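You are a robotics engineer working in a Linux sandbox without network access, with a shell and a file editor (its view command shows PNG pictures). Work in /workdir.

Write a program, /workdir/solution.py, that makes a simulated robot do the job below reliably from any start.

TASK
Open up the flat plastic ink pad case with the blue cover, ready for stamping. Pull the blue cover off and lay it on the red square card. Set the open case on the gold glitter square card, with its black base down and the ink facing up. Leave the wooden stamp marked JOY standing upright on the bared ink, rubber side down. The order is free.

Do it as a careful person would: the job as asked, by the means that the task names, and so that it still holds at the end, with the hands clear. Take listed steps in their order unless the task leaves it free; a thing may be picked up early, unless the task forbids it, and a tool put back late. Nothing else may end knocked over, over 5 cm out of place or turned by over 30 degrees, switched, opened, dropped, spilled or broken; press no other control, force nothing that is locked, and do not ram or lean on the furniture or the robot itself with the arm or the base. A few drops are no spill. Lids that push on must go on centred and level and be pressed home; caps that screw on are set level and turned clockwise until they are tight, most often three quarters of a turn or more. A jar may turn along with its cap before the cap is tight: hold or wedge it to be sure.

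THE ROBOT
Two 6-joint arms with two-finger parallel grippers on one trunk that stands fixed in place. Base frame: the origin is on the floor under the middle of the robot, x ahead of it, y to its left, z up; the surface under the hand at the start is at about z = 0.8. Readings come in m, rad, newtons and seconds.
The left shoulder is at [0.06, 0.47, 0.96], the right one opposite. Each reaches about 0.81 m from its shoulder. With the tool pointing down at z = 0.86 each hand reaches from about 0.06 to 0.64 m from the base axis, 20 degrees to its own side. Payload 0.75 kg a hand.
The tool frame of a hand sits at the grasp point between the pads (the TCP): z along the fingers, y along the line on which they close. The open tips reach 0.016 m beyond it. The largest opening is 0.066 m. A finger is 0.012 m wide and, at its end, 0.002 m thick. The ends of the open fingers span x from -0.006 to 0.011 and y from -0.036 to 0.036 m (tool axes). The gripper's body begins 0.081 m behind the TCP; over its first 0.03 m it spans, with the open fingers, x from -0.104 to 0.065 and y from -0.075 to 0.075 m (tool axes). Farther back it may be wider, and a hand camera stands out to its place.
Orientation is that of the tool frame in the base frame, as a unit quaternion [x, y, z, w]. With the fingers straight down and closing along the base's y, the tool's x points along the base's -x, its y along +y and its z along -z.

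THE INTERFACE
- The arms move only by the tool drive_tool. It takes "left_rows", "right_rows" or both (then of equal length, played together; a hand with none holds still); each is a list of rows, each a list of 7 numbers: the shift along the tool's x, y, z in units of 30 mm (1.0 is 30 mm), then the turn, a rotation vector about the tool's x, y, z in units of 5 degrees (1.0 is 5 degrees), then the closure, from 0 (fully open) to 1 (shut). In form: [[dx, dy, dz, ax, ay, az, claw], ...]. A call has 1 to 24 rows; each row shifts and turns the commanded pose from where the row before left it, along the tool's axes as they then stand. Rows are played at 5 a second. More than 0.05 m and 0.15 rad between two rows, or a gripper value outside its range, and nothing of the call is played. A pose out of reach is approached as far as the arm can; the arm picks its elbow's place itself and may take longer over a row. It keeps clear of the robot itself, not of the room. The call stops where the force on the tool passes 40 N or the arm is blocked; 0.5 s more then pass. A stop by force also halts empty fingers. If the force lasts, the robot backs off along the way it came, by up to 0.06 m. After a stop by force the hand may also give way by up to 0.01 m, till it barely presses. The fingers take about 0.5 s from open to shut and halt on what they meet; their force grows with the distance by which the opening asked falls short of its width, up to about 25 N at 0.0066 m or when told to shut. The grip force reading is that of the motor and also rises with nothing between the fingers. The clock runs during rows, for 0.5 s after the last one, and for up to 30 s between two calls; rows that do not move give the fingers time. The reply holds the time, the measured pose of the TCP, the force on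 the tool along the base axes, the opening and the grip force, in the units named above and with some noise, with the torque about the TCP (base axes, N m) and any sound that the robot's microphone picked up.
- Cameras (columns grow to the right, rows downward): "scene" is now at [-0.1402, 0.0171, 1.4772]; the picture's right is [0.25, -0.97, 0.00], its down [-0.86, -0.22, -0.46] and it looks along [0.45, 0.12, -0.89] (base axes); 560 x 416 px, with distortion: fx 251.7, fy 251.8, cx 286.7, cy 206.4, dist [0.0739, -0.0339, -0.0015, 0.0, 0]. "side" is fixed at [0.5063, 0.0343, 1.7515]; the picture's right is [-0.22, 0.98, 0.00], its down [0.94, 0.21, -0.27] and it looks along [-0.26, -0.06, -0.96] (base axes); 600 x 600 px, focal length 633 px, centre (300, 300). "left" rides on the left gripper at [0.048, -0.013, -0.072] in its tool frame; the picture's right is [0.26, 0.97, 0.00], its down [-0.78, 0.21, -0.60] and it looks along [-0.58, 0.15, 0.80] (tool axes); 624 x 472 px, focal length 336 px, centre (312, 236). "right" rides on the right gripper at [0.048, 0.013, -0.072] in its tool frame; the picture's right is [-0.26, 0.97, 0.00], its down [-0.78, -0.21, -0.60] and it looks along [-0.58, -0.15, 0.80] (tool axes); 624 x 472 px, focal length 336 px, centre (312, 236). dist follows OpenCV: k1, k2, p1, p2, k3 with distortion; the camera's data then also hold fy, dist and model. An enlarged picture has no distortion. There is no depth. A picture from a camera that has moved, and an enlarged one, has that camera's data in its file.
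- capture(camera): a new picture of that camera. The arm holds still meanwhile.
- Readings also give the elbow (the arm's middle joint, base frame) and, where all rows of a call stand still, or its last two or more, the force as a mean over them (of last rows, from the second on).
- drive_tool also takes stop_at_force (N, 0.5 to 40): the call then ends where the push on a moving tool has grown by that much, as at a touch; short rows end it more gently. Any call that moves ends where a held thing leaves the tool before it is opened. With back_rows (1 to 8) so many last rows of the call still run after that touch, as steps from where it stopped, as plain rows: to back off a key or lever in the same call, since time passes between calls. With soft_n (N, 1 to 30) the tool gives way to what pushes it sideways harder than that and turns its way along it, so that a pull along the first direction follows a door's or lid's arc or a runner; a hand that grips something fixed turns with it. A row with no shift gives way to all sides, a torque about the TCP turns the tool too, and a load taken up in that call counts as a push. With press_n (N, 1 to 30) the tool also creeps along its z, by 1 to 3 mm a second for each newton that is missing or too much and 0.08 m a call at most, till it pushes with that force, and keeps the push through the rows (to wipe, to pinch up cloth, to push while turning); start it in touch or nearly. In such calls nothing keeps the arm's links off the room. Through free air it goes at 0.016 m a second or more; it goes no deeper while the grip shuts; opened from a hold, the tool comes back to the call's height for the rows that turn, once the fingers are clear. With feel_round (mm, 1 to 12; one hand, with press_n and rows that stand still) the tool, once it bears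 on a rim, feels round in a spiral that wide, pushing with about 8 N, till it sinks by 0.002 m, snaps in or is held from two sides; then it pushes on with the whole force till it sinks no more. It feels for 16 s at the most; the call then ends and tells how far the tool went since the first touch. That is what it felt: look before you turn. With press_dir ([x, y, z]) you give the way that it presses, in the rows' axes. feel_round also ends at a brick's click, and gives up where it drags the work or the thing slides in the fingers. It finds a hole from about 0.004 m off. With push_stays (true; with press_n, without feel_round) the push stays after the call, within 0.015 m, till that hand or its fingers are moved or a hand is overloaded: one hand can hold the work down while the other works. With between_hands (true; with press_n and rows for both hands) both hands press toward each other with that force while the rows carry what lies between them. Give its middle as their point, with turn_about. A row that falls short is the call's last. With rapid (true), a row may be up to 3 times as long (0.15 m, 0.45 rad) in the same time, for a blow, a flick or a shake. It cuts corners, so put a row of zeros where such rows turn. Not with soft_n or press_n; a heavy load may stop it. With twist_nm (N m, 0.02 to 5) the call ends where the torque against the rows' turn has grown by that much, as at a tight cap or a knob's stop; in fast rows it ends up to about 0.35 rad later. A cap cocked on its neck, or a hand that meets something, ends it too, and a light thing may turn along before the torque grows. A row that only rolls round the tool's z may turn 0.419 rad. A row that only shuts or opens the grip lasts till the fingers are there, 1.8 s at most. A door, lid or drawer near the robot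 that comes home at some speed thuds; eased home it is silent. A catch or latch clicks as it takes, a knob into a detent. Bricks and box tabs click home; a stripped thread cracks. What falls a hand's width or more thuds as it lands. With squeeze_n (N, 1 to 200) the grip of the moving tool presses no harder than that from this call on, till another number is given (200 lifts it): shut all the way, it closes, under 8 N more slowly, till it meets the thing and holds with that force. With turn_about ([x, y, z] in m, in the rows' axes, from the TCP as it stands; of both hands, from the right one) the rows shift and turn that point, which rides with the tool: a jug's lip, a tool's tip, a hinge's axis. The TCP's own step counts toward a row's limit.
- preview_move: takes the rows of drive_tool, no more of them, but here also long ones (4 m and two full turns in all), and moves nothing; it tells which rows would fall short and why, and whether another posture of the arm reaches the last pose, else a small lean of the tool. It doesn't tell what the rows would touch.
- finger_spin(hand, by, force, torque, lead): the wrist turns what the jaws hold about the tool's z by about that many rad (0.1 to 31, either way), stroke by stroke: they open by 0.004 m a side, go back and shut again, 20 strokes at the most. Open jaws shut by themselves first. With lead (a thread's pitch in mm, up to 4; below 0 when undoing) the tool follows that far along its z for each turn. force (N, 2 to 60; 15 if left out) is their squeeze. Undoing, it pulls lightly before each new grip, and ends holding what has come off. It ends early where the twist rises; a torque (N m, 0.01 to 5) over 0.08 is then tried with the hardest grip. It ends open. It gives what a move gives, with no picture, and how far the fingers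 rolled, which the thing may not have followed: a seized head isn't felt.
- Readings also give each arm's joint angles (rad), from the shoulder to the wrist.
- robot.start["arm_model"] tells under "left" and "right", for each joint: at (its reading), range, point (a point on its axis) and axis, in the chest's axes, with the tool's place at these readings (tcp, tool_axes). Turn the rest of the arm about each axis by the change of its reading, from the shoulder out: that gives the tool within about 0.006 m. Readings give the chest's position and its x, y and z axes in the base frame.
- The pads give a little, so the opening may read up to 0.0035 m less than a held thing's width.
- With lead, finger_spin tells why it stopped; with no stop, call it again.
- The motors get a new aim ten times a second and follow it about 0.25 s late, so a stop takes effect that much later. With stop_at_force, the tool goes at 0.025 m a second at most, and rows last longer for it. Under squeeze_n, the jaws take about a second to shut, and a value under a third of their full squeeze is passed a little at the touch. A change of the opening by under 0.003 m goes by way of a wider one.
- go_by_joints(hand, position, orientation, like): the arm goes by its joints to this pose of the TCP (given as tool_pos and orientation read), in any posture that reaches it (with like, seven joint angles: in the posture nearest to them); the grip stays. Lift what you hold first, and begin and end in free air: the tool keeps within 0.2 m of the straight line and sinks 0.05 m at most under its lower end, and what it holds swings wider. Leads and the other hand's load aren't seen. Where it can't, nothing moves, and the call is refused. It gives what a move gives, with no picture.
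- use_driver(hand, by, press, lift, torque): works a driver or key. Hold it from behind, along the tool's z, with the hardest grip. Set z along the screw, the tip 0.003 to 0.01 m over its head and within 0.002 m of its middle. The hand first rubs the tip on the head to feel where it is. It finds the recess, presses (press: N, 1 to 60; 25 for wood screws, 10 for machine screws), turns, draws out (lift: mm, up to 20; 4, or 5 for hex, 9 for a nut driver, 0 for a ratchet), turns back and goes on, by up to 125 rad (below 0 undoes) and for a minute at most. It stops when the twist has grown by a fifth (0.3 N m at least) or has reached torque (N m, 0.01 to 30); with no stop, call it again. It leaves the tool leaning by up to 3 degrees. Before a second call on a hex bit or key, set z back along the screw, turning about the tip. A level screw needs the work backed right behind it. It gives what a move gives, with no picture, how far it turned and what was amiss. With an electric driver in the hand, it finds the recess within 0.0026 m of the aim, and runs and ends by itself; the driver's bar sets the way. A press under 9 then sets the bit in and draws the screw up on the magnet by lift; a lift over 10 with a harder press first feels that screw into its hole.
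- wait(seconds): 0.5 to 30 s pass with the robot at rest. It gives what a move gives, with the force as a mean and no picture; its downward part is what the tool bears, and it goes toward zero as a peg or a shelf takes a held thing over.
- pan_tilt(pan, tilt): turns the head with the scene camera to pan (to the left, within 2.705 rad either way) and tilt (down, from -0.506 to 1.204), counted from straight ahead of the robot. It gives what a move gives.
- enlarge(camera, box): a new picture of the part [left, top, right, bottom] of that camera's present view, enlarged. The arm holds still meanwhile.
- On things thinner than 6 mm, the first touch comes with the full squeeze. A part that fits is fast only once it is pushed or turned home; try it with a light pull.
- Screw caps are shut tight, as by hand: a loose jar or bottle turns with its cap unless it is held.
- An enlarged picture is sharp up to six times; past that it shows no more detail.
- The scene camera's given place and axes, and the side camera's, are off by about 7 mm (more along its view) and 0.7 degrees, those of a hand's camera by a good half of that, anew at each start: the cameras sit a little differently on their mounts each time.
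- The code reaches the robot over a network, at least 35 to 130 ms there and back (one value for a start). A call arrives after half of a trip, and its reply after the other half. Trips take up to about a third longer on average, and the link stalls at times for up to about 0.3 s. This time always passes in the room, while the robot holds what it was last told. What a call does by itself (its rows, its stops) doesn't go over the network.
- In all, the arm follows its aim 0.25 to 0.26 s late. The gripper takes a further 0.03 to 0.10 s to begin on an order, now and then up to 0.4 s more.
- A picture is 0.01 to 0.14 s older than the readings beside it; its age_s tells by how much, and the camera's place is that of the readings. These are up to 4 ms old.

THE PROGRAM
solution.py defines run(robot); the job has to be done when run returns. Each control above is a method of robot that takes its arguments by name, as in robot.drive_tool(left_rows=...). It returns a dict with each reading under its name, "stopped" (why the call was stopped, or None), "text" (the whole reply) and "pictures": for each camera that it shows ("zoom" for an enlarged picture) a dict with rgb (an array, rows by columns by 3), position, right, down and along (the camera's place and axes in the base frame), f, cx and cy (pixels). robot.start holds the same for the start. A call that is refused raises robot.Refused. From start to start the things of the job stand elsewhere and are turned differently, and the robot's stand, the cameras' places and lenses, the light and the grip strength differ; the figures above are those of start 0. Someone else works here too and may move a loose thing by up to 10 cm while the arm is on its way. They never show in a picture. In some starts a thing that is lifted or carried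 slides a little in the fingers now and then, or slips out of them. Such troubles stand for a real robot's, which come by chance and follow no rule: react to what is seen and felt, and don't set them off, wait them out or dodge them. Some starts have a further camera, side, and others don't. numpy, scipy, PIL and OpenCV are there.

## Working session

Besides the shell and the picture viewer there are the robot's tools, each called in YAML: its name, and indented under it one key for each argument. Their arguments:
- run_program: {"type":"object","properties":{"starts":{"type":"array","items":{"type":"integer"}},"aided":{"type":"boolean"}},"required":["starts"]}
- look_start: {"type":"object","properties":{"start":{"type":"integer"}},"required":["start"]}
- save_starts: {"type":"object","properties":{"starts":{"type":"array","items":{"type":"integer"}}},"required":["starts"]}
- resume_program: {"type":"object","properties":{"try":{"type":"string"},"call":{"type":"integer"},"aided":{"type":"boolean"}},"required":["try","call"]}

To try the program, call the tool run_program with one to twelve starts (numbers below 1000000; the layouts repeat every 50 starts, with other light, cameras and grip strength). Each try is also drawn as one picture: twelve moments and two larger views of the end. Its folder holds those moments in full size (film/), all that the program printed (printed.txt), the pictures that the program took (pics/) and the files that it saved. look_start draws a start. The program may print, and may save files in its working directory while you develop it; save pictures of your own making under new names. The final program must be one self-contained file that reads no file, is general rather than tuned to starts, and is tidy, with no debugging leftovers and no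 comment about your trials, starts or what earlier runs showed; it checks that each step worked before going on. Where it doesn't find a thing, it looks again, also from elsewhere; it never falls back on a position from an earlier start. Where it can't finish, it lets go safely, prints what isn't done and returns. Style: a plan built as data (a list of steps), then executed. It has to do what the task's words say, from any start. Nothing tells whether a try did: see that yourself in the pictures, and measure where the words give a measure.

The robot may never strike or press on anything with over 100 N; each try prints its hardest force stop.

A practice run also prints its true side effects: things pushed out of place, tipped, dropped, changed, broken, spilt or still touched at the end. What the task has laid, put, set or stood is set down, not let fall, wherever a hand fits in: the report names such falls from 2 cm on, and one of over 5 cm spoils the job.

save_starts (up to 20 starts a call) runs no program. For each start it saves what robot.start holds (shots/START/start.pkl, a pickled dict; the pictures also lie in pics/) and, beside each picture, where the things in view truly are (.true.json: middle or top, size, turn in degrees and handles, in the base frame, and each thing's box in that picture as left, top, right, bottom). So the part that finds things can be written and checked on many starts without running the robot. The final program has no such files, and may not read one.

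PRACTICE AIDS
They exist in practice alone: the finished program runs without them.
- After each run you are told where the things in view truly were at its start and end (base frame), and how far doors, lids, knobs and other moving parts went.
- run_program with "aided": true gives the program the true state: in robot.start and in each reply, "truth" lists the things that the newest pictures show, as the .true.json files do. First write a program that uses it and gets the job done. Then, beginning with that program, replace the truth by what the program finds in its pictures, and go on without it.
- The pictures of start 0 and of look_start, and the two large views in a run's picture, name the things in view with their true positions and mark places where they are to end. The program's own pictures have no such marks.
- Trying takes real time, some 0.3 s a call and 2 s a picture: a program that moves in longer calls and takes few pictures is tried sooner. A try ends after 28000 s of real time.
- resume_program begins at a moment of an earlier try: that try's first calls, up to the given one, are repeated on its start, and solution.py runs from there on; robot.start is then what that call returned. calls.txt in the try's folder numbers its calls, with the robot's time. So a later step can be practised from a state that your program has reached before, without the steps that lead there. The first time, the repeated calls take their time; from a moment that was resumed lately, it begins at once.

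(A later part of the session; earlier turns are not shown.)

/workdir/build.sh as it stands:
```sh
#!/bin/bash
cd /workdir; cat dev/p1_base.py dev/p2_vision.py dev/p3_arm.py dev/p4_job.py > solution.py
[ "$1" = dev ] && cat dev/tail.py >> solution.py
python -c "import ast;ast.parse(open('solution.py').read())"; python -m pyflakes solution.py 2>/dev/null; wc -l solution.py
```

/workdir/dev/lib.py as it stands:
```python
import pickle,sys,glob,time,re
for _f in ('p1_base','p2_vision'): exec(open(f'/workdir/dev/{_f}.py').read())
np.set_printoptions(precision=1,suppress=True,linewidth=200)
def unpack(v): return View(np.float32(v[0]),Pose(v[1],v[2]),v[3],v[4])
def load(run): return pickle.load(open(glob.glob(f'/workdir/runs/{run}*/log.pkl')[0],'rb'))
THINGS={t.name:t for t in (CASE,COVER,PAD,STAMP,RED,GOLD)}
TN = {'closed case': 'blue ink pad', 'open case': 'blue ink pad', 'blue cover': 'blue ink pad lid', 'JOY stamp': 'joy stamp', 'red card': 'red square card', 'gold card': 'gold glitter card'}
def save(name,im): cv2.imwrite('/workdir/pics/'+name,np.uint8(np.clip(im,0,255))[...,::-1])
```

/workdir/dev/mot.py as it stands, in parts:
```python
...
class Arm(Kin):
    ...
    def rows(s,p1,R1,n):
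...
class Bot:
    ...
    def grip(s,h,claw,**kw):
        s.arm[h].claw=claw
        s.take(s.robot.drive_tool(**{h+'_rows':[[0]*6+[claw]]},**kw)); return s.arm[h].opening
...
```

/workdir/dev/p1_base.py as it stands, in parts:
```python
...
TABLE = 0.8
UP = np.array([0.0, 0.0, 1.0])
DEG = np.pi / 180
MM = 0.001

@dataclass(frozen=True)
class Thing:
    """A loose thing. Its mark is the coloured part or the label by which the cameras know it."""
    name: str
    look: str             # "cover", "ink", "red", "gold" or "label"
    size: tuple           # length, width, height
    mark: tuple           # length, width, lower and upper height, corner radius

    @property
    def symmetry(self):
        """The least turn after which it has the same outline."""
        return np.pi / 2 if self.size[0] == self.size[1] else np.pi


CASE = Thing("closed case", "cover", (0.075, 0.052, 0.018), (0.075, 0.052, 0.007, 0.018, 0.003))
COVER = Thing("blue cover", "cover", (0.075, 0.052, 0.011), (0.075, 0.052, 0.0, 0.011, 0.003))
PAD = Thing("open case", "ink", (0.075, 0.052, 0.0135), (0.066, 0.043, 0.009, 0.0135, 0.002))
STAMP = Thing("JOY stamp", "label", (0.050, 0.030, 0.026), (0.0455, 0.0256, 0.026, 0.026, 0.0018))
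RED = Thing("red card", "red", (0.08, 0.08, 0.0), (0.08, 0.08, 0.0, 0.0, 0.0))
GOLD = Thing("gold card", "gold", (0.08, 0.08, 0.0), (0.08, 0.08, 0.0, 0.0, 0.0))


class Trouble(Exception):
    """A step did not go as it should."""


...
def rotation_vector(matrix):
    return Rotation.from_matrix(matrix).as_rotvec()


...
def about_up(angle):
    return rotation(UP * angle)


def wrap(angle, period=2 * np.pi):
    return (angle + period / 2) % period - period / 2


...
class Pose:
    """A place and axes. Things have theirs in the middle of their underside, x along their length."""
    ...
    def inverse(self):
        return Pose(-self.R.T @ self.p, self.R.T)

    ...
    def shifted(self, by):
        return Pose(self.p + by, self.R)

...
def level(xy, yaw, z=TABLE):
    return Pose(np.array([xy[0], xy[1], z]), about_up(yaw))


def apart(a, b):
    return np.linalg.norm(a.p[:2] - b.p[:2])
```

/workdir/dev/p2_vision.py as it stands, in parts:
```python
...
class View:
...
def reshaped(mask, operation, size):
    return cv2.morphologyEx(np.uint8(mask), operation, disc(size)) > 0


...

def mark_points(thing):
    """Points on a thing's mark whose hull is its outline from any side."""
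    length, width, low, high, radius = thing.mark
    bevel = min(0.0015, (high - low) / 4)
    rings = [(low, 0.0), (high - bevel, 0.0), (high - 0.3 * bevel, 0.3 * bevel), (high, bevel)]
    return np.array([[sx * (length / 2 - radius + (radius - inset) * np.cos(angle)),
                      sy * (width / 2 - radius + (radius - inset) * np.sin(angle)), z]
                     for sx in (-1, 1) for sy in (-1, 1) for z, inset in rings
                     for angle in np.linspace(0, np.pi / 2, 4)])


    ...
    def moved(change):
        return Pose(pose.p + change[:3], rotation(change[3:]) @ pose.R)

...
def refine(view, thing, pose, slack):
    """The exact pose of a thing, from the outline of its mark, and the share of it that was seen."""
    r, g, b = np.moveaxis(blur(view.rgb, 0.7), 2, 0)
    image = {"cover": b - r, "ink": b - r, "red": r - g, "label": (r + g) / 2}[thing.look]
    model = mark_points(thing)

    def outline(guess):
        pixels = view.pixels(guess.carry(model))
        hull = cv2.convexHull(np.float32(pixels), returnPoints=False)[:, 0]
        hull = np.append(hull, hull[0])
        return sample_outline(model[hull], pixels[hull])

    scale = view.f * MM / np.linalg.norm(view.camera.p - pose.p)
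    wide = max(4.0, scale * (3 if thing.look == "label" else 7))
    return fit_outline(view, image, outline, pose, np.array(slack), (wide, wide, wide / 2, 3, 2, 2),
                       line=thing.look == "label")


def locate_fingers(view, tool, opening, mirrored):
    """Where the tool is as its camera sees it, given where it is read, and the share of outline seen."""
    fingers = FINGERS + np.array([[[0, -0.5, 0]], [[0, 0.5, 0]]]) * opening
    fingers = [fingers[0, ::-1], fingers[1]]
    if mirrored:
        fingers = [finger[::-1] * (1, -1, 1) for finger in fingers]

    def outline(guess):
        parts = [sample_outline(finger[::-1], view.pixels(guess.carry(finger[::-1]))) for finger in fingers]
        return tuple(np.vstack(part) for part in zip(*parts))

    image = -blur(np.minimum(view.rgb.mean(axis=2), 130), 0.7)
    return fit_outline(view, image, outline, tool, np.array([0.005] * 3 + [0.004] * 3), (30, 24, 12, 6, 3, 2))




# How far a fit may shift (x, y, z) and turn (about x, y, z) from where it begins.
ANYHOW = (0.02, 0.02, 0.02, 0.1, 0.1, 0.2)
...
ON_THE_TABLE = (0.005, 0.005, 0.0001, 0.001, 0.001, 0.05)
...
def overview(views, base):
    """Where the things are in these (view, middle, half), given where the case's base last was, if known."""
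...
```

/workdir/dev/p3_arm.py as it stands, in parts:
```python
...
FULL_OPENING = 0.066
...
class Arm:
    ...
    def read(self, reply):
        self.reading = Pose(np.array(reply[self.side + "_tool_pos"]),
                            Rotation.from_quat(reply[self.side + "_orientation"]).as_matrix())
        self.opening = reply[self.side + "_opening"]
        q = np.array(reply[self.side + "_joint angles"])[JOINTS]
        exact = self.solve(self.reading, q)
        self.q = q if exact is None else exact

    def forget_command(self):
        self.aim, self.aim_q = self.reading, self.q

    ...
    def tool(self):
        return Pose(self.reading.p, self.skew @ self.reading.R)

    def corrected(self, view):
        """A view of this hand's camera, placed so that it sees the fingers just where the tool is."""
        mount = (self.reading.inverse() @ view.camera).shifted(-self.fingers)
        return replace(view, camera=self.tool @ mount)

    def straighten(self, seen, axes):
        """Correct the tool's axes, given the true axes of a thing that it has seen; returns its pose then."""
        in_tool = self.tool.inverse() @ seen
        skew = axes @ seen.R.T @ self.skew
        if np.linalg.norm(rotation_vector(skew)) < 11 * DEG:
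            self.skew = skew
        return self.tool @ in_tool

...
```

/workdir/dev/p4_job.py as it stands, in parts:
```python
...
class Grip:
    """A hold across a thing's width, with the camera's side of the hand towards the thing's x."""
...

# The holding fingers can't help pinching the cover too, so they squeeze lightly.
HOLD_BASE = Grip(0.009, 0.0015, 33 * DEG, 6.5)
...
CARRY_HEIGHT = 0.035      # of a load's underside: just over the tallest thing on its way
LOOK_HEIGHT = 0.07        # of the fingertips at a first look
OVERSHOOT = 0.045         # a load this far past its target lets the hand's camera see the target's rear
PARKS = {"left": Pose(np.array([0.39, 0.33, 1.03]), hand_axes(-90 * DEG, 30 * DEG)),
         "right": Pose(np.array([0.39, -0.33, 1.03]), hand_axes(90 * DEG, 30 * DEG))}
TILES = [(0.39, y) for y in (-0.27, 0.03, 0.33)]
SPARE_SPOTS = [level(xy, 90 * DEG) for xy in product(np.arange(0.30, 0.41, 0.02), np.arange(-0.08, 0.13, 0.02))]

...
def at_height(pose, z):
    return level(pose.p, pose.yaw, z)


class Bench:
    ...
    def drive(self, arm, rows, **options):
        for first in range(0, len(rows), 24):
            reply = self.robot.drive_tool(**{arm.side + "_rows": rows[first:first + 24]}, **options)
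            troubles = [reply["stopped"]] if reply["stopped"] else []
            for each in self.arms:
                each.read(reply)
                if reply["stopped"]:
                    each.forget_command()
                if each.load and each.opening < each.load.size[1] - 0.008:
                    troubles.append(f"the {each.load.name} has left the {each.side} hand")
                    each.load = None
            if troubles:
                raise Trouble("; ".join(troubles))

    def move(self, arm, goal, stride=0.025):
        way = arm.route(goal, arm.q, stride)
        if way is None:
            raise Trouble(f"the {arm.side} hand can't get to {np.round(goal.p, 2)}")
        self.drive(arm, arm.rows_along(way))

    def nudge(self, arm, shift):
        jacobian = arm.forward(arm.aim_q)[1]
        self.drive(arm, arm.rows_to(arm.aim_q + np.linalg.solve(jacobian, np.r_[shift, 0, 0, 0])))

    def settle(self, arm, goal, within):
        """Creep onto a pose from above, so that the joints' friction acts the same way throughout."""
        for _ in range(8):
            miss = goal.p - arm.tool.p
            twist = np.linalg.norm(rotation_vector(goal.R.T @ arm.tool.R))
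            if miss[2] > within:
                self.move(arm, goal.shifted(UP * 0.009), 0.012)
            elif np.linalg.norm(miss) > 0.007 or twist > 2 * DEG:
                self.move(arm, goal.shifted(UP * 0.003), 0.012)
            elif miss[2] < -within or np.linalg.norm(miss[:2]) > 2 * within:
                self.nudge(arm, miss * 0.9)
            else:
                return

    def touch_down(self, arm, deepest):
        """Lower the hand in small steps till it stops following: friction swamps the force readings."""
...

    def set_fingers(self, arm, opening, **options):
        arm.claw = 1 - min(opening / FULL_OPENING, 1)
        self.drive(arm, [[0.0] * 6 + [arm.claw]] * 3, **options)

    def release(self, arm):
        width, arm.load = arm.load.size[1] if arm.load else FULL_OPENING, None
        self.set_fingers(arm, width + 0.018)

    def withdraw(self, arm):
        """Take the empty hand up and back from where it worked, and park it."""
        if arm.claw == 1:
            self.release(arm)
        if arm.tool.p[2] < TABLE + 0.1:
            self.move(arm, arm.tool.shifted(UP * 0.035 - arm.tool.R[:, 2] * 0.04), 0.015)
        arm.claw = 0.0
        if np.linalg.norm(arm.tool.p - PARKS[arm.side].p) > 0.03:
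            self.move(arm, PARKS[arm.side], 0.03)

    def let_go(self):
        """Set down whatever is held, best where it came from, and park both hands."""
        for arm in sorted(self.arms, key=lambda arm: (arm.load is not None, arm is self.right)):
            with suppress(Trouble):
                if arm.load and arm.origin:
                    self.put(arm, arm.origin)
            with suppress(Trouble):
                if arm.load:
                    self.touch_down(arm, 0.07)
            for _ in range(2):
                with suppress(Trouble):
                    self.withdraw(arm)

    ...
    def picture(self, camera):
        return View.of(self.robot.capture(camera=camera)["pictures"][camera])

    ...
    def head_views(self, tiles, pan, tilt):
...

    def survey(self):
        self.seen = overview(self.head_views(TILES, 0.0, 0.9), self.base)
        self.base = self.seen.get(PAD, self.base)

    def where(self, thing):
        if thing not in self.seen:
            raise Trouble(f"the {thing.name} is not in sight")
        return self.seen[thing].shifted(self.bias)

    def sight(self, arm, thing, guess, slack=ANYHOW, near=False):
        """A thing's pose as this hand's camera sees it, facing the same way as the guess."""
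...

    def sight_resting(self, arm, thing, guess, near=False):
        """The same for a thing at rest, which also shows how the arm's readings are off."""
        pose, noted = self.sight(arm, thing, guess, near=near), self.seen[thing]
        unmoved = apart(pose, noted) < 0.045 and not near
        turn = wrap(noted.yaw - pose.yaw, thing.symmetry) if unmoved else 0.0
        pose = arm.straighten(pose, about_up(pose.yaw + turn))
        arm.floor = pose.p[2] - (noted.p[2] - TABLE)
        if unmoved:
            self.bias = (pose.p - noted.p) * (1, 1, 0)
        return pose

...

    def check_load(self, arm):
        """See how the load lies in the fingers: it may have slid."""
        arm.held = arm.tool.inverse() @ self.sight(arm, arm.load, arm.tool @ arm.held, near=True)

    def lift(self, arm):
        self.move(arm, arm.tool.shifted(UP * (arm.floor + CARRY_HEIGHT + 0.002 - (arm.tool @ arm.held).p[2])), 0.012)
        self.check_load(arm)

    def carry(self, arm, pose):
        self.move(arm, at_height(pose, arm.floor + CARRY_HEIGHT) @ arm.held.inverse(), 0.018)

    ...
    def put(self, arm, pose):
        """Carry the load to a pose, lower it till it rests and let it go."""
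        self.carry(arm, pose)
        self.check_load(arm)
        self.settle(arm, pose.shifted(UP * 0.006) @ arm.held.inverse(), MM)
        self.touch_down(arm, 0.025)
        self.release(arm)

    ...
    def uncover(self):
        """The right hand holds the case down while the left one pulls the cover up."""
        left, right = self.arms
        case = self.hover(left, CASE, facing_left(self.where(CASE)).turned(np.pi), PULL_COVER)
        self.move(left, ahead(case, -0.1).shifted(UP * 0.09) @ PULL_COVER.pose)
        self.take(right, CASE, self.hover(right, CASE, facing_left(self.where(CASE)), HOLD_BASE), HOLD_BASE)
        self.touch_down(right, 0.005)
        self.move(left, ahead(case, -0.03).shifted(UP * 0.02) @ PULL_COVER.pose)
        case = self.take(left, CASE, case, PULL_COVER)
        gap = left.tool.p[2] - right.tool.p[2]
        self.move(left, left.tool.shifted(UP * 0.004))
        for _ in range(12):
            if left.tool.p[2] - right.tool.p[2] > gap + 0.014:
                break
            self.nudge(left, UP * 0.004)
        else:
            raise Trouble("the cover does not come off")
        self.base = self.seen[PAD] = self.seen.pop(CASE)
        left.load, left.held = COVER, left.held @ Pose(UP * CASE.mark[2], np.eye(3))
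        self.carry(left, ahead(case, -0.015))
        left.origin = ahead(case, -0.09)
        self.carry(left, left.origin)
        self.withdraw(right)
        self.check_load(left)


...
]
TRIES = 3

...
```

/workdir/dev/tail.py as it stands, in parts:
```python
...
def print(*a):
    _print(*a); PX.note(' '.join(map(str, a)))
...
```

View /workdir/pics/m.png

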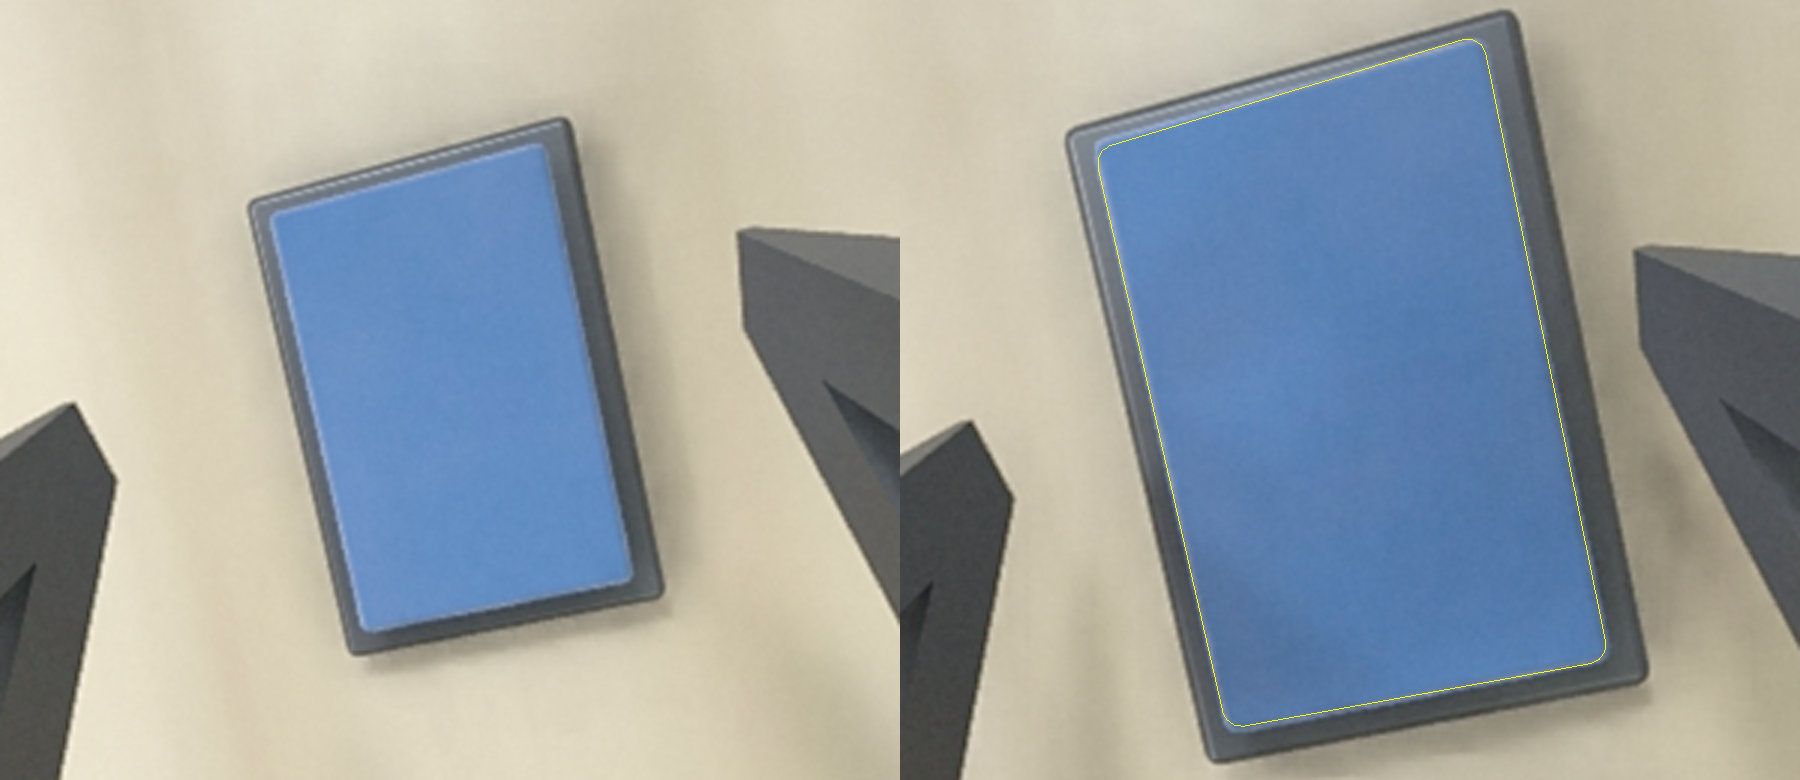

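```bash
cd /workdir; python - <<'E'
import re
p='dev/p1_base.py'; s=open(p).read()
a=s.index('@dataclass(frozen=True)\nclass Thing'); b=s.index('class Trouble')
s=s[:a]+'''@dataclass(frozen=True)
class Thing:
    """A loose thing. Its mark is the coloured part or the label by which the cameras know it."""
    name: str
    look: str             # "cover", "ink", "red", "gold" or "label"
    size: tuple           # length, width, height
    mark: tuple           # a slab: length, width, lower and upper height, corner radius
    foot: tuple = None    # a dark slab under the mark, if that has the sharper outline

    @property
    def symmetry(self):
        """The least turn after which it has the same outline."""
        return np.pi / 2 if self.size[0] == self.size[1] else np.pi


CASE = Thing("closed case", "cover", (0.075, 0.052, 0.018), (0.075, 0.052, 0.007, 0.018, 0.003))
COVER = Thing("blue cover", "cover", (0.075, 0.052, 0.011), (0.075, 0.052, 0.0, 0.011, 0.003))
PAD = Thing("open case", "ink", (0.075, 0.052, 0.0135), (0.066, 0.043, 0.009, 0.0135, 0.002),
            foot=(0.075, 0.052, 0.0, 0.007, 0.002))
STAMP = Thing("JOY stamp", "label", (0.050, 0.030, 0.026), (0.0455, 0.0256, 0.026, 0.026, 0.0018))
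RED = Thing("red card", "red", (0.08, 0.08, 0.0), (0.08, 0.08, 0.0, 0.0, 0.0))
GOLD = Thing("gold card", "gold", (0.08, 0.08, 0.0), (0.08, 0.08, 0.0, 0.0, 0.0))


'''+s[b:]
open(p,'w').write(s)
p='dev/p2_vision.py'; s=open(p).read()
s=s.replace('''def mark_points(thing):
    """Points on a thing's mark whose hull is its outline from any side."""
    length, width, low, high, radius = thing.mark
''','''def slab_points(length, width, low, high, radius):
    """Points on a rounded slab whose hull is its outline from any side."""
''')
s=s.replace('''"ink": b - r, "red": r - g, "label": (r + g) / 2}[thing.look]
    model = mark_points(thing)''','''"ink": -r, "red": r - g, "label": (r + g) / 2}[thing.look]
    model = np.vstack([slab_points(*slab) for slab in (thing.mark, thing.foot) if slab])''')
open(p,'w').write(s)
E
cat > dev/ink2.py <<'E'
import sys; sys.path.insert(0,'/workdir/dev')
from lib import *
def fmt(p): return '%s yaw %.1f tilt %s' % (p.p * 1000, p.yaw / DEG, p.R[:2, 2] / DEG)
for run in ('013_start1','014_start1','014_start6'):
  L=load(run); print(run)
  for e in L:
    if e[0]=='hand' and e[3] in('open case','closed case') and e[6]:
        v=unpack(e[2]); p=Pose(*e[6])
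        if e[3]=='closed case':
            if v.camera.R[1,2]<0 : pass
            print('   ',e[1],'CASE',fmt(p)); continue
        q,s=refine(v,PAD,level(p.p,p.yaw,p.p[2]),ANYHOW)
        print(e[1],fmt(p),'->',fmt(q),'%.2f'%s, 'cam z %.0f'%(v.camera.p[2]*1000))
    if e[0]=='head' and 'open case' in e[3]:
        p=Pose(*e[3]['open case']); vs=[unpack(x[0]) for x in e[2]]
        q,s=max((refine(v,PAD,p,ON_THE_TABLE) for v in vs),key=lambda a:a[1]); print('HEAD',fmt(p),'->',fmt(q),'%.2f'%s)
E
python dev/ink2.py
```

```text
013_start1
    13 CASE [422.5  67.8 801.3] yaw 91.3 tilt [-2.1  0.3]
    16 CASE [420.3  68.5 801.7] yaw -88.7 tilt [-2.2  0.2]
    20 CASE [419.6  69.1 801.5] yaw -88.6 tilt [-2.3  0.4]
    23 CASE [416.7  70.8 836.9] yaw -88.8 tilt [-2.3  0.8]
    25 CASE [360.3  58.2 836.6] yaw -89.8 tilt [0.2 0.1]
    42 CASE [365.4  58.9 799.1] yaw 89.6 tilt [-0.6 -1.7]
    45 CASE [369.4  62.2 811.6] yaw 91.4 tilt [-1.8 -1.4]
    47 CASE [368.3  61.1 812.7] yaw 90.9 tilt [-1.7 -1.9]
    53 CASE [368.2  60.5 812.4] yaw 90.7 tilt [-1.9 -1.7]
    59 CASE [363.   62.1 800.7] yaw -90.6 tilt [-2.1 -0.8]
    63 CASE [362.5  62.9 800.3] yaw -90.5 tilt [-1.9 -0.2]
HEAD [374.  88. 800.] yaw 87.0 tilt [0. 0.] -> [370.9  93.2 800. ] yaw 88.7 tilt [0. 0.] 1.00
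014_start1
    13 CASE [422.9  67.1 798.7] yaw -88.7 tilt [-2.3  0.4]
    16 CASE [419.3  68.3 799.2] yaw -89.2 tilt [-0.1 -0.1]
    20 CASE [419.6  68.6 799.1] yaw -89.2 tilt [ 0.1 -0. ]
    23 CASE [415.9  69.1 834.3] yaw -89.0 tilt [0.1 0.3]
    25 CASE [340.2  39.8 834.4] yaw -90.1 tilt [ 0.1 -0.3]
    41 CASE [339.1  38.4 798.9] yaw -90.1 tilt [-0.2  0.2]
    44 CASE [342.5  44.  803.4] yaw 91.7 tilt [-1.5 -2. ]
    47 CASE [341.9  40.5 802.6] yaw 89.2 tilt [-0.2  0.2]
    52 CASE [342.2  40.8 802.6] yaw 89.1 tilt [-0.1  0.2]
    60 CASE [339.9  43.1 798.2] yaw -90.8 tilt [ 0.4 -1.1]
    65 CASE [340.   42.9 798.4] yaw -90.9 tilt [0.1 0.3]
HEAD [349.9  75.1 800. ] yaw 89.8 tilt [ 0. -0.] -> [348.3  75.1 800. ] yaw 89.4 tilt [ 0. -0.] 1.00
110 [334.6  49.6 798.5] yaw 90.3 tilt [-2.9  0.2] -> [334.1  49.7 801.8] yaw 90.3 tilt [1.  0.3] 1.00 cam z 962
113 [229.3  54.  798.6] yaw 14.0 tilt [0. 0.] -> [221.5  51.  804.3] yaw 11.8 tilt [-0.4  0.3] 0.22 cam z 911
HEAD [251.3  65.9 800. ] yaw 103.6 tilt [ 0. -0.] -> [249.9  65.8 800. ] yaw 103.7 tilt [-0. -0.] 1.00
123 [233.5  42.6 797.4] yaw 103.5 tilt [-0.8 -0.6] -> [232.8  42.5 801.4] yaw 103.6 tilt [4.3 0. ] 1.00 cam z 960
126 [237.3  41.4 799. ] yaw 103.4 tilt [7.9 1.3] -> [237.6  41.7 801.1] yaw 103.4 tilt [5.3 0.6] 1.00 cam z 909
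131 [241.9  43.2 800.6] yaw 103.4 tilt [-4.9 -2.2] -> [241.8  43.2 802.6] yaw 103.5 tilt [-2.5 -1.5] 1.00 cam z 914
134 [239.7  41.2 799.9] yaw 103.4 tilt [-1.4  0.2] -> [239.3  41.3 802.2] yaw 103.4 tilt [1.9 1. ] 1.00 cam z 913
143 [240.   42.  799.7] yaw 103.4 tilt [0.5 0.4] -> [239.8  42.1 801.8] yaw 103.4 tilt [3.4 1.1] 1.00 cam z 898
152 [240.   42.  799.8] yaw 103.3 tilt [0.2 0.1] -> [239.9  42.1 801.8] yaw 103.4 tilt [3.  0.7] 1.00 cam z 898
161 [240.3  42.1 800.1] yaw 103.4 tilt [-0.  0.] -> [240.1  42.1 802.2] yaw 103.4 tilt [2.7 0.6] 1.00 cam z 899
170 [240.2  42.  800. ] yaw 103.4 tilt [0. 0.] -> [240.   42.  802.1] yaw 103.4 tilt [2.8 0.6] 1.00 cam z 899
179 [240.2  42.  800. ] yaw 103.3 tilt [ 0. -0.] -> [240.   42.  802.1] yaw 103.4 tilt [2.7 0.6] 1.00 cam z 899
HEAD [251.3  65.9 800. ] yaw 103.5 tilt [ 0. -0.] -> [249.9  65.8 800. ] yaw 103.7 tilt [-0. -0.] 1.00
189 [226.1  41.9 796.8] yaw 104.1 tilt [-0.5 -1.8] -> [226.5  41.1 803. ] yaw 104.2 tilt [ 1.8 -0.7] 1.00 cam z 1082
198 [229.6  37.1 796.3] yaw 103.1 tilt [ 0.3 -0.4] -> [229.7  36.2 801.8] yaw 103.3 tilt [2.6 1.1] 1.00 cam z 1040
209 [230.4  36.1 796.2] yaw 103.0 tilt [ 1.1 -0.2] -> [230.9  35.2 801.7] yaw 103.2 tilt [2.4 1.4] 1.00 cam z 1039
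219 [233.3  35.9 795.3] yaw 102.9 tilt [ 0.1 -0.5] -> [233.8  35.  801.1] yaw 103.2 tilt [1.7 1.8] 1.00 cam z 1039
230 [233.7  34.6 794.5] yaw 102.9 tilt [0.5 0.1] -> [234.3  33.6 800.2] yaw 103.2 tilt [1.7 2.2] 1.00 cam z 1034
240 [235.4  35.3 794.6] yaw 102.8 tilt [-0.2 -0.2] -> [236.1  34.4 800.3] yaw 103.1 tilt [1.2 2. ] 1.00 cam z 1032
250 [234.7  34.6 794.4] yaw 102.9 tilt [0.5 0.3] -> [235.4  33.6 800.2] yaw 103.1 tilt [1.2 2.3] 1.00 cam z 1032
260 [235.9  35.4 794.2] yaw 102.8 tilt [-0.2 -0.3] -> [236.6  34.4 800. ] yaw 103.1 tilt [1.  2.1] 1.00 cam z 1033
270 [235.5  34.2 794.5] yaw 102.8 tilt [-0.4 -0.1] -> [236.2  33.3 800.2] yaw 103.1 tilt [1.1 2.3] 1.00 cam z 1036
HEAD [251.3  65.9 800. ] yaw 103.5 tilt [ 0. -0.] -> [249.9  65.8 800. ] yaw 103.7 tilt [-0. -0.] 1.00
014_start6
    13 CASE [423.7  67.7 801.4] yaw -88.0 tilt [-1.1  1.6]
    16 CASE [423.2  71.5 800.9] yaw -89.9 tilt [ 0.1 -0.1]
    19 CASE [423.4  71.7 800.8] yaw -89.8 tilt [-0.1  0. ]
    22 CASE [420.3  72.6 836.5] yaw -89.8 tilt [ 0.6 -0. ]
    24 CASE [359.4  20.2 836.4] yaw -90.0 tilt [ 0.3 -0. ]
    43 CASE [358.4  18.6 800.3] yaw -90.0 tilt [0.1 0.2]
    46 CASE [358.   22.7 804.4] yaw 91.1 tilt [-0.3 -3.2]
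    48 CASE [360.   18.2 803.2] yaw 89.2 tilt [-0.2  0.1]
    51 CASE [360.7  18.6 802.8] yaw 89.1 tilt [0.1 0.2]
    59 CASE [362.2  21.9 799.8] yaw -90.2 tilt [ 0.3 -1.1]
    62 CASE [362.1  21.4 800. ] yaw -90.2 tilt [-0.1  0.1]
HEAD [357.1  19.7 800. ] yaw 89.6 tilt [ 0. -0.] -> [355.5  20.1 800. ] yaw 89.4 tilt [ 0. -0.] 0.70
97 [358.7  24.1 800.3] yaw 89.4 tilt [-2.1 -0.5] -> [358.7  23.8 803.2] yaw 89.4 tilt [-0.8 -0.4] 1.00 cam z 967
99 [359.3  23.3 800.6] yaw 89.3 tilt [-1.8  0.8] -> [359.   23.1 802.9] yaw 89.3 tilt [1.7 0.4] 1.00 cam z 922
HEAD [357.1  19.7 800. ] yaw 89.6 tilt [ 0. -0.] -> [355.5  20.1 800. ] yaw 89.4 tilt [ 0. -0.] 0.70
116 [353.9  23.5 799.8] yaw 89.6 tilt [-1.2 -0. ] -> [353.4  23.3 802.8] yaw 89.6 tilt [ 3.1 -0.6] 1.00 cam z 972
122 [357.   23.4 799.6] yaw 89.5 tilt [ 6.7 -1.1] -> [357.4  23.1 801.8] yaw 89.3 tilt [ 5.4 -0.2] 1.00 cam z 923
126 [361.1  23.5 801.4] yaw 89.0 tilt [-3.9  0.5] -> [361.1  23.3 803.6] yaw 89.1 tilt [-2.1  0.5] 1.00 cam z 923
135 [360.8  23.5 800.9] yaw 89.0 tilt [-1.3  0.8] -> [360.7  23.3 802.9] yaw 89.0 tilt [1.9 0.5] 1.00 cam z 907
144 [359.9  23.5 800.8] yaw 89.0 tilt [0.1 0.1] -> [359.8  23.3 802.8] yaw 89.1 tilt [ 3.1 -0.2] 1.00 cam z 908
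153 [360.5  23.4 800.7] yaw 89.0 tilt [-0.3  0.1] -> [360.3  23.2 802.7] yaw 89.0 tilt [ 3.1 -0.2] 1.00 cam z 908
162 [359.6  23.3 801. ] yaw 89.1 tilt [ 0.  -0.1] -> [359.4  23.1 803.1] yaw 89.1 tilt [ 3.3 -0.3] 1.00 cam z 909
171 [359.8  23.4 801. ] yaw 89.1 tilt [0. 0.] -> [359.6  23.2 803. ] yaw 89.1 tilt [ 3.2 -0.2] 1.00 cam z 909
180 [359.9  23.5 800.8] yaw 89.0 tilt [0.1 0. ] -> [359.8  23.3 802.8] yaw 89.1 tilt [ 3.3 -0.3] 1.00 cam z 908
HEAD [357.1  19.7 800. ] yaw 89.7 tilt [ 0. -0.] -> [355.5  20.1 800. ] yaw 89.5 tilt [ 0. -0.] 0.70
189 [354.6  24.  799.3] yaw 89.5 tilt [-1.7 -0.2] -> [354.   23.8 802.4] yaw 89.5 tilt [ 3.3 -0.6] 1.00 cam z 969
192 [356.7  23.  799.4] yaw 89.4 tilt [8.4 0.1] -> [357.3  22.8 801.7] yaw 89.4 tilt [ 5.7 -0.1] 1.00 cam z 922
196 [361.6  24.4 801.4] yaw 89.3 tilt [-5.7 -0.6] -> [361.6  24.2 803.7] yaw 89.4 tilt [-3.5 -0.7] 1.00 cam z 924
199 [359.2  22.9 800.7] yaw 89.4 tilt [-1.6  0.7] -> [358.8  22.8 803. ] yaw 89.4 tilt [2.1 0.2] 1.00 cam z 925
208 [359.5  23.2 800.6] yaw 89.3 tilt [-0.   0.1] -> [359.2  23.1 802.8] yaw 89.4 tilt [ 3.9 -0.1] 1.00 cam z 909
217 [359.9  23.1 800.8] yaw 89.3 tilt [0.3 0.1] -> [359.7  22.9 802.9] yaw 89.3 tilt [ 3.8 -0.3] 1.00 cam z 908
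226 [359.5  23.3 800.8] yaw 89.4 tilt [ 0.3 -0.1] -> [359.3  23.1 802.9] yaw 89.4 tilt [ 3.5 -0.4] 1.00 cam z 909
235 [360.   23.7 800.7] yaw 89.3 tilt [0. 0.] -> [359.8  23.5 802.8] yaw 89.3 tilt [ 3.2 -0.3] 1.00 cam z 908
244 [360.1  23.5 800.7] yaw 89.2 tilt [-0.1  0. ] -> [360.   23.3 802.8] yaw 89.2 tilt [ 3.2 -0.3] 1.00 cam z 908
HEAD [357.1  19.7 800. ] yaw 89.4 tilt [ 0. -0.] -> [355.5  20.1 800. ] yaw 89.4 tilt [ 0. -0.] 0.70
```

```bash
cd /workdir; python - <<'E'
p='dev/p2_vision.py'; s=open(p).read()
s=s.replace('''    model = np.vstack([slab''','''    image[reshaped(~view.rgb.any(axis=2), cv2.MORPH_DILATE, 5)] = np.nan
    model = np.vstack([slab''')
s=s.replace('''(30, 24, 12, 6, 3, 2))




''','''(30, 24, 12, 6, 3, 2))


''')
open(p,'w').write(s)

p='dev/p4_job.py'; s=open(p).read()
def swap(a,b,new):
    global s
    i=s.index(a); j=s.index(b,i); s=s[:i]+new+s[j:]
swap('# The holding fingers','LOOK_HEIGHT','''BY_TOUCH = -0.004         # a height that the fingertips never get to: they stop on the table

# The holding fingers can't help pinching the cover too, so they squeeze lightly.
HOLD_BASE = Grip(0.009, BY_TOUCH, 33 * DEG, 6.5)
PULL_COVER = Grip(0.017, 0.0105, 35 * DEG, 25.0)
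CARRY_GRIPS = {thing: [Grip(0.002, height, lean * DEG, 18.0) for lean in (20, 32)]
               for thing, height in {CASE: 0.004, COVER: 0.004, PAD: BY_TOUCH, STAMP: 0.013}.items()}
CARRY_HEIGHTS = {CASE: 0.035, COVER: 0.035, PAD: 0.035, STAMP: 0.026}     # just over what may be in the way
''')
swap('''            reply = self.robot.drive_tool''','''            troubles = [''','''            try:
                reply = self.robot.drive_tool(**{arm.side + "_rows": rows[first:first + 24]}, **options)
            except self.robot.Refused as refusal:
                arm.forget_command()
                raise Trouble(str(refusal)) from refusal
''')
swap('''    def settle(''','''    def set_fingers''','''    def creep(self, arm, place, within):
        """Nudge the hand down to a place; True if it stops following first (friction swamps the forces)."""
        lost = 0.0
        for _ in range(24):
            miss, height = place - arm.tool.p, arm.tool.p[2]
            if miss[2] > -within:
                break
            step = np.clip(miss * (0.5 * (lost < MM), 0.5 * (lost < MM), 1), -0.0025, 0.0025)
            self.nudge(arm, step)
            missed = arm.tool.p[2] - height - step[2]
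            lost = lost + missed if missed > -0.4 * step[2] else 0.0
            if lost > 0.0045:
                self.nudge(arm, UP * lost)
                return True
        return False

    def settle(self, arm, goal, within):
        """Come onto a pose from above, so that friction acts the same way throughout; True at a touch."""
        for _ in range(3):
            miss = goal.p - arm.tool.p
            twist = np.linalg.norm(rotation_vector(goal.R.T @ arm.tool.R))
            if miss[2] > within:
                self.move(arm, goal.shifted(UP * 0.009), 0.012)
            elif miss[2] < -0.009 or np.linalg.norm(miss[:2]) > 0.004 or twist > 2 * DEG:
                self.move(arm, goal.shifted(UP * 0.004), 0.012)
        return self.creep(arm, goal.p, within)

''')
s=s.replace('''                    self.touch_down(arm, 0.07)
''','''                    self.creep(arm, arm.tool.p - UP * 0.06, MM)
''')
swap('''    def survey(self)''','''    def where''','''    def hand_views(self):
        """The table from above, by each empty hand in turn, in the head camera's terms."""
        views = []
        for arm, (x, y) in product(self.arms, TILES):
            if not any(each.load for each in self.arms) and y * PARKS[arm.side].p[1] > -0.02:
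                with suppress(Trouble):
                    self.move(arm, replace(PARKS[arm.side], p=np.array([x, 0.8 * y, 1.03])))
                    view = arm.corrected(self.picture(arm.side))
                    views.append((replace(view, camera=view.camera.shifted(-self.bias)), (x, y), 0.24))
                self.let_go()
        return views

    def survey(self):
        """Find all things; while one is missing, look farther round and then from the hands."""
        views = []
        for look in (lambda: self.head_views(TILES, 0.0, 0.9),
                     lambda: self.head_views(LEFT_TILES, 0.4, 1.0) + self.head_views(RIGHT_TILES, -0.4, 1.0),
                     self.hand_views):
            views += look()
            self.seen = overview(views, self.base)
            if self.seen.keys() >= {RED, GOLD, STAMP} and (CASE in self.seen or self.seen.keys() >= {PAD, COVER}):
                break
        self.base = self.seen.get(PAD, self.base)

''')
s=s.replace('''SPARE_SPOTS =''','''LEFT_TILES = list(product((0.28, 0.55), (0.14, 0.44)))
RIGHT_TILES = [(x, -y) for x, y in LEFT_TILES]
SPARE_SPOTS =''')
swap('''    def sight_resting''','''    def check_load''','''    def take_bearings(self, arm, thing, pose, turn=0.0):
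        """Learn from a thing at rest how the arm's readings are off; returns the thing's pose then."""
        pose = arm.straighten(pose, about_up(pose.yaw + turn))
        arm.floor = pose.p[2] - (self.seen[thing].p[2] - TABLE)
        return pose

    # ------------------------------------------------------------ gripping and placing

    def hover(self, arm, thing, pose, grip):
        """Take a first look at a thing from above its grip, and follow it if it has been moved."""
        noted = self.seen[thing]
        for _ in range(3):
            self.move(arm, (pose @ grip.pose).shifted(UP * (LOOK_HEIGHT - grip.height)))
            guess, pose = pose, self.sight(arm, thing, pose)
            if apart(pose, guess) < 0.03:
                break
            pose = at_height(pose, guess.p[2])
        if apart(pose, noted) > 0.045:
            return self.take_bearings(arm, thing, pose)
        pose = self.take_bearings(arm, thing, pose, wrap(noted.yaw - pose.yaw, thing.symmetry))
        self.bias = (pose.p - noted.p) * (1, 1, 0)
        return pose

    def take(self, arm, thing, pose, grip):
        """Steer the fingers round a thing by the hand's camera and shut them; returns the thing's pose."""
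        arm.claw = 1 - min((thing.size[1] + 0.018) / FULL_OPENING, 1)
        clear = height = thing.size[2] - grip.height + 0.008
        for _ in range(6):
            touched = self.settle(arm, (pose @ grip.pose).shifted(UP * height), 0.002 if height else MM)
            guess, pose = pose, self.sight(arm, thing, pose, near=True)
            if apart(pose, guess) > 0.02:
                raise Trouble(f"the {thing.name} has been moved")
            pose = self.take_bearings(arm, thing, pose)
            hand = pose.inverse() @ arm.tool
            along, across, above = np.abs(hand.p - grip.pose.p - UP * height)
            if max(along, across) > 0.005 or np.linalg.norm(rotation_vector(grip.pose.R.T @ hand.R)) > 5 * DEG:
                self.move(arm, arm.tool.shifted(UP * (clear - height + 0.003)))
                height = clear
            elif height:
                height = 0.0
            elif above < 0.002 or touched and grip.height + above < 0.007:
                break
        else:
            raise Trouble(f"the {arm.side} hand does not come to rest at the {thing.name}")
        self.set_fingers(arm, 0.0, squeeze_n=grip.squeeze)
        if abs(arm.opening - thing.size[1]) > 0.005:
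            raise Trouble(f"the {arm.side} hand has not got the {thing.name}")
        arm.load, arm.held, arm.origin = thing, arm.tool.inverse() @ pose, None
        return pose

''')
s=s.replace('''        self.move(arm, arm.tool.shifted(UP * (arm.floor + CARRY_HEIGHT + 0.002 - (arm.tool @ arm.held).p[2])), 0.012)
''','''        rise = arm.floor + CARRY_HEIGHTS[arm.load] + 0.002 - (arm.tool @ arm.held).p[2]
        self.move(arm, arm.tool.shifted(UP * rise), 0.012)
''')
s=s.replace("arm.floor + CARRY_HEIGHT) @","arm.floor + CARRY_HEIGHTS[arm.load]) @")
swap('''        self.settle(arm, pose.shifted(UP * 0.006)''','''        self.release(arm)''','''        self.settle(arm, pose.shifted(UP * 0.004) @ arm.held.inverse(), 0.002) or self.creep(
            arm, (pose @ arm.held.inverse()).p - UP * 0.02, MM)
''')
s=s.replace('''        self.touch_down(right, 0.005)
''','''        self.nudge(right, UP * -0.007)
''')
s=s.replace('TRIES = 3','TRIES = 4')
open(p,'w').write(s)
E
./build.sh dev
```

```text
1025 solution.py
```

run_program:
  starts: [6,1]
  aided: true

```text
start 6: the program ran to its end; ended at 477 s after 294 calls; force stops 0; side effects: none; picture: runs/015_start6/film.png
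truly, at the start (base frame, m): blue ink pad middle [0.42, 0.07, 0.807], turned -90.0 degrees; red square card middle [0.385, 0.193, 0.8], turned -109.0 degrees; gold glitter card middle [0.295, -0.109, 0.8], turned -54.0 degrees; joy stamp middle [0.307, -0.222, 0.813], turned 103.0 degrees; teal sparkle pen middle [0.477, -0.315, 0.806], turned 92.0 degrees; teal pen cap middle [0.479, -0.37, 0.806], turned 92.0 degrees; silver sparkle pen middle [0.514, -0.318, 0.806], turned 95.0 degrees; blue ink pad lid middle [0.42, 0.07, 0.812], turned -90.0 degrees; silver pen cap middle [0.519, -0.374, 0.806], turned 95.0 degrees; gold sparkle pen middle [0.551, -0.322, 0.806], turned 98.0 degrees; gold pen cap middle [0.558, -0.377, 0.806], turned 98.0 degrees; medium snowflake die middle [0.495, -0.475, 0.8], turned -90.0 degrees; wax picker middle [0.585, -0.297, 0.804], turned -3.0 degrees; small acrylic block middle [0.562, 0.042, 0.809], turned -75.0 degrees; medium silver snowflake middle [0.577, 0.052, 0.804], turned -88.0 degrees; die press crank middle [0.597, -0.595, 0.926], turned to 0.0 degrees (shut 0.0, open 1440.0)
truly, at the end (base frame, m): blue ink pad middle [0.292, -0.109, 0.807], turned -54.0 degrees; red square card middle [0.385, 0.193, 0.8], turned -109.0 degrees; gold glitter card middle [0.294, -0.109, 0.8], turned -54.0 degrees; joy stamp middle [0.309, -0.213, 0.813], turned 104.0 degrees; teal sparkle pen middle [0.477, -0.315, 0.806], turned 92.0 degrees; teal pen cap middle [0.479, -0.37, 0.806], turned 92.0 degrees; silver sparkle pen middle [0.514, -0.318, 0.806], turned 95.0 degrees; silver pen cap middle [0.519, -0.374, 0.806], turned 95.0 degrees; large acrylic block middle [0.505, 0.325, 0.806], turned -82.0 degrees; gold sparkle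 pen middle [0.551, -0.322, 0.806], turned 98.0 degrees; blue ink pad lid middle [0.387, 0.19, 0.806], turned -109.0 degrees; gold pen cap middle [0.558, -0.377, 0.806], turned 98.0 degrees; medium snowflake die middle [0.495, -0.475, 0.8], turned -90.0 degrees; wax picker middle [0.585, -0.297, 0.804], turned -3.0 degrees; white background card middle [0.52, 0.45, 0.8], turned -94.0 degrees; cream note card middle [0.605, 0.325, 0.8], turned -87.0 degrees
truly, parts that move: die press crank turns from 0 (shut) to 1440 (open) degrees: 0 at the start, 0 to 0 on the way, 0 at the end
Step: bring the closed case within reach of both hands
Step: pull the blue cover off
Step: lay the cover on the red card
Step: set the open case on the gold card
Step: stand the JOY stamp on the ink
Trouble: the right hand does not see the open case
Step: stand the JOY stamp on the ink
Trouble: the right hand does not see the open case
Step: stand the JOY stamp on the ink
Trouble: the open case can't be made out behind the JOY stamp
Step: stand the JOY stamp on the ink
Trouble: the open case can't be made out behind the JOY stamp
Not done: stand the JOY stamp on the ink
RESULT blue ink pad lid [ 2. -3.  6.] yaw 0 tilt 0
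RESULT blue ink pad [-2.  0.  7.] yaw 0 tilt 0
RESULT joy stamp [  17. -104.    6.] yaw -22 tilt 0

start 1: the program ran to its end; ended at 316 s after 248 calls; force stops 0; side effects: none; picture: runs/015_start1/film.png
truly, at the start (base frame, m): blue ink pad middle [0.42, 0.07, 0.807], turned -90.0 degrees; red square card middle [0.367, 0.188, 0.8], turned 31.0 degrees; gold glitter card middle [0.389, -0.075, 0.8], turned 138.0 degrees; joy stamp middle [0.291, -0.108, 0.813], turned 112.0 degrees; blue ink pad lid middle [0.42, 0.07, 0.812], turned -90.0 degrees; small acrylic block middle [0.562, 0.042, 0.809], turned -75.0 degrees; medium silver snowflake middle [0.577, 0.052, 0.804], turned -88.0 degrees; teal sparkle pen middle [0.477, -0.315, 0.806], turned 92.0 degrees; glue nozzle middle [0.617, 0.062, 0.816], turned -5.0 degrees; silver sparkle pen middle [0.514, -0.318, 0.806], turned 95.0 degrees; fine-tip glue bottle middle [0.614, 0.022, 0.816], turned -5.0 degrees; small silver snowflake middle [0.619, 0.083, 0.804], turned -67.0 degrees; white card panel middle [0.618, 0.045, 0.804], turned -129.0 degrees; grid paper pad middle [0.624, 0.039, 0.802], turned -90.0 degrees; teal pen cap middle [0.479, -0.37, 0.806], turned 92.0 degrees; large acrylic block middle [0.505, 0.325, 0.806], turned -82.0 degrees
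truly, at the end (base frame, m): blue ink pad middle [0.389, -0.069, 0.807], turned -42.0 degrees; red square card middle [0.368, 0.188, 0.8], turned 31.0 degrees; gold glitter card middle [0.391, -0.073, 0.8], turned 138.0 degrees; joy stamp middle [0.388, -0.069, 0.827], turned 138.0 degrees; small acrylic block middle [0.562, 0.042, 0.809], turned -75.0 degrees; medium silver snowflake middle [0.577, 0.052, 0.804], turned -88.0 degrees; large acrylic block middle [0.505, 0.325, 0.806], turned -82.0 degrees; blue ink pad lid middle [0.372, 0.185, 0.806], turned -58.0 degrees; fine-tip glue bottle middle [0.614, 0.022, 0.816], turned -5.0 degrees; teal sparkle pen middle [0.477, -0.315, 0.806], turned 92.0 degrees; white card panel middle [0.618, 0.045, 0.804], turned -129.0 degrees; grid paper pad middle [0.624, 0.039, 0.802], turned -90.0 degrees; large silver snowflake middle [0.634, 0.016, 0.804], turned -33.0 degrees; white background card middle [0.52, 0.45, 0.8], turned -94.0 degrees; cream note card middle [0.605, 0.325, 0.8], turned -87.0 degrees; wax picker middle [0.585, -0.297, 0.804], turned -3.0 degrees
Step: bring the closed case within reach of both hands
Step: pull the blue cover off
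Step: lay the cover on the red card
Step: set the open case on the gold card
Trouble: the right hand does not see the gold card
Step: set the open case on the gold card
Trouble: the right hand does not see the gold card
Step: set the open case on the gold card
Step: stand the JOY stamp on the ink
Step: set the open case on the gold card
Trouble: the right hand does not see the open case
Not done: set the open case on the gold card; stand the JOY stamp on the ink
RESULT blue ink pad lid [ 4. -3.  6.] yaw 1 tilt 0
RESULT blue ink pad [-2.  4.  7.] yaw 0 tilt 0
RESULT joy stamp [-1.  0. 20.] yaw 0 tilt 0
```

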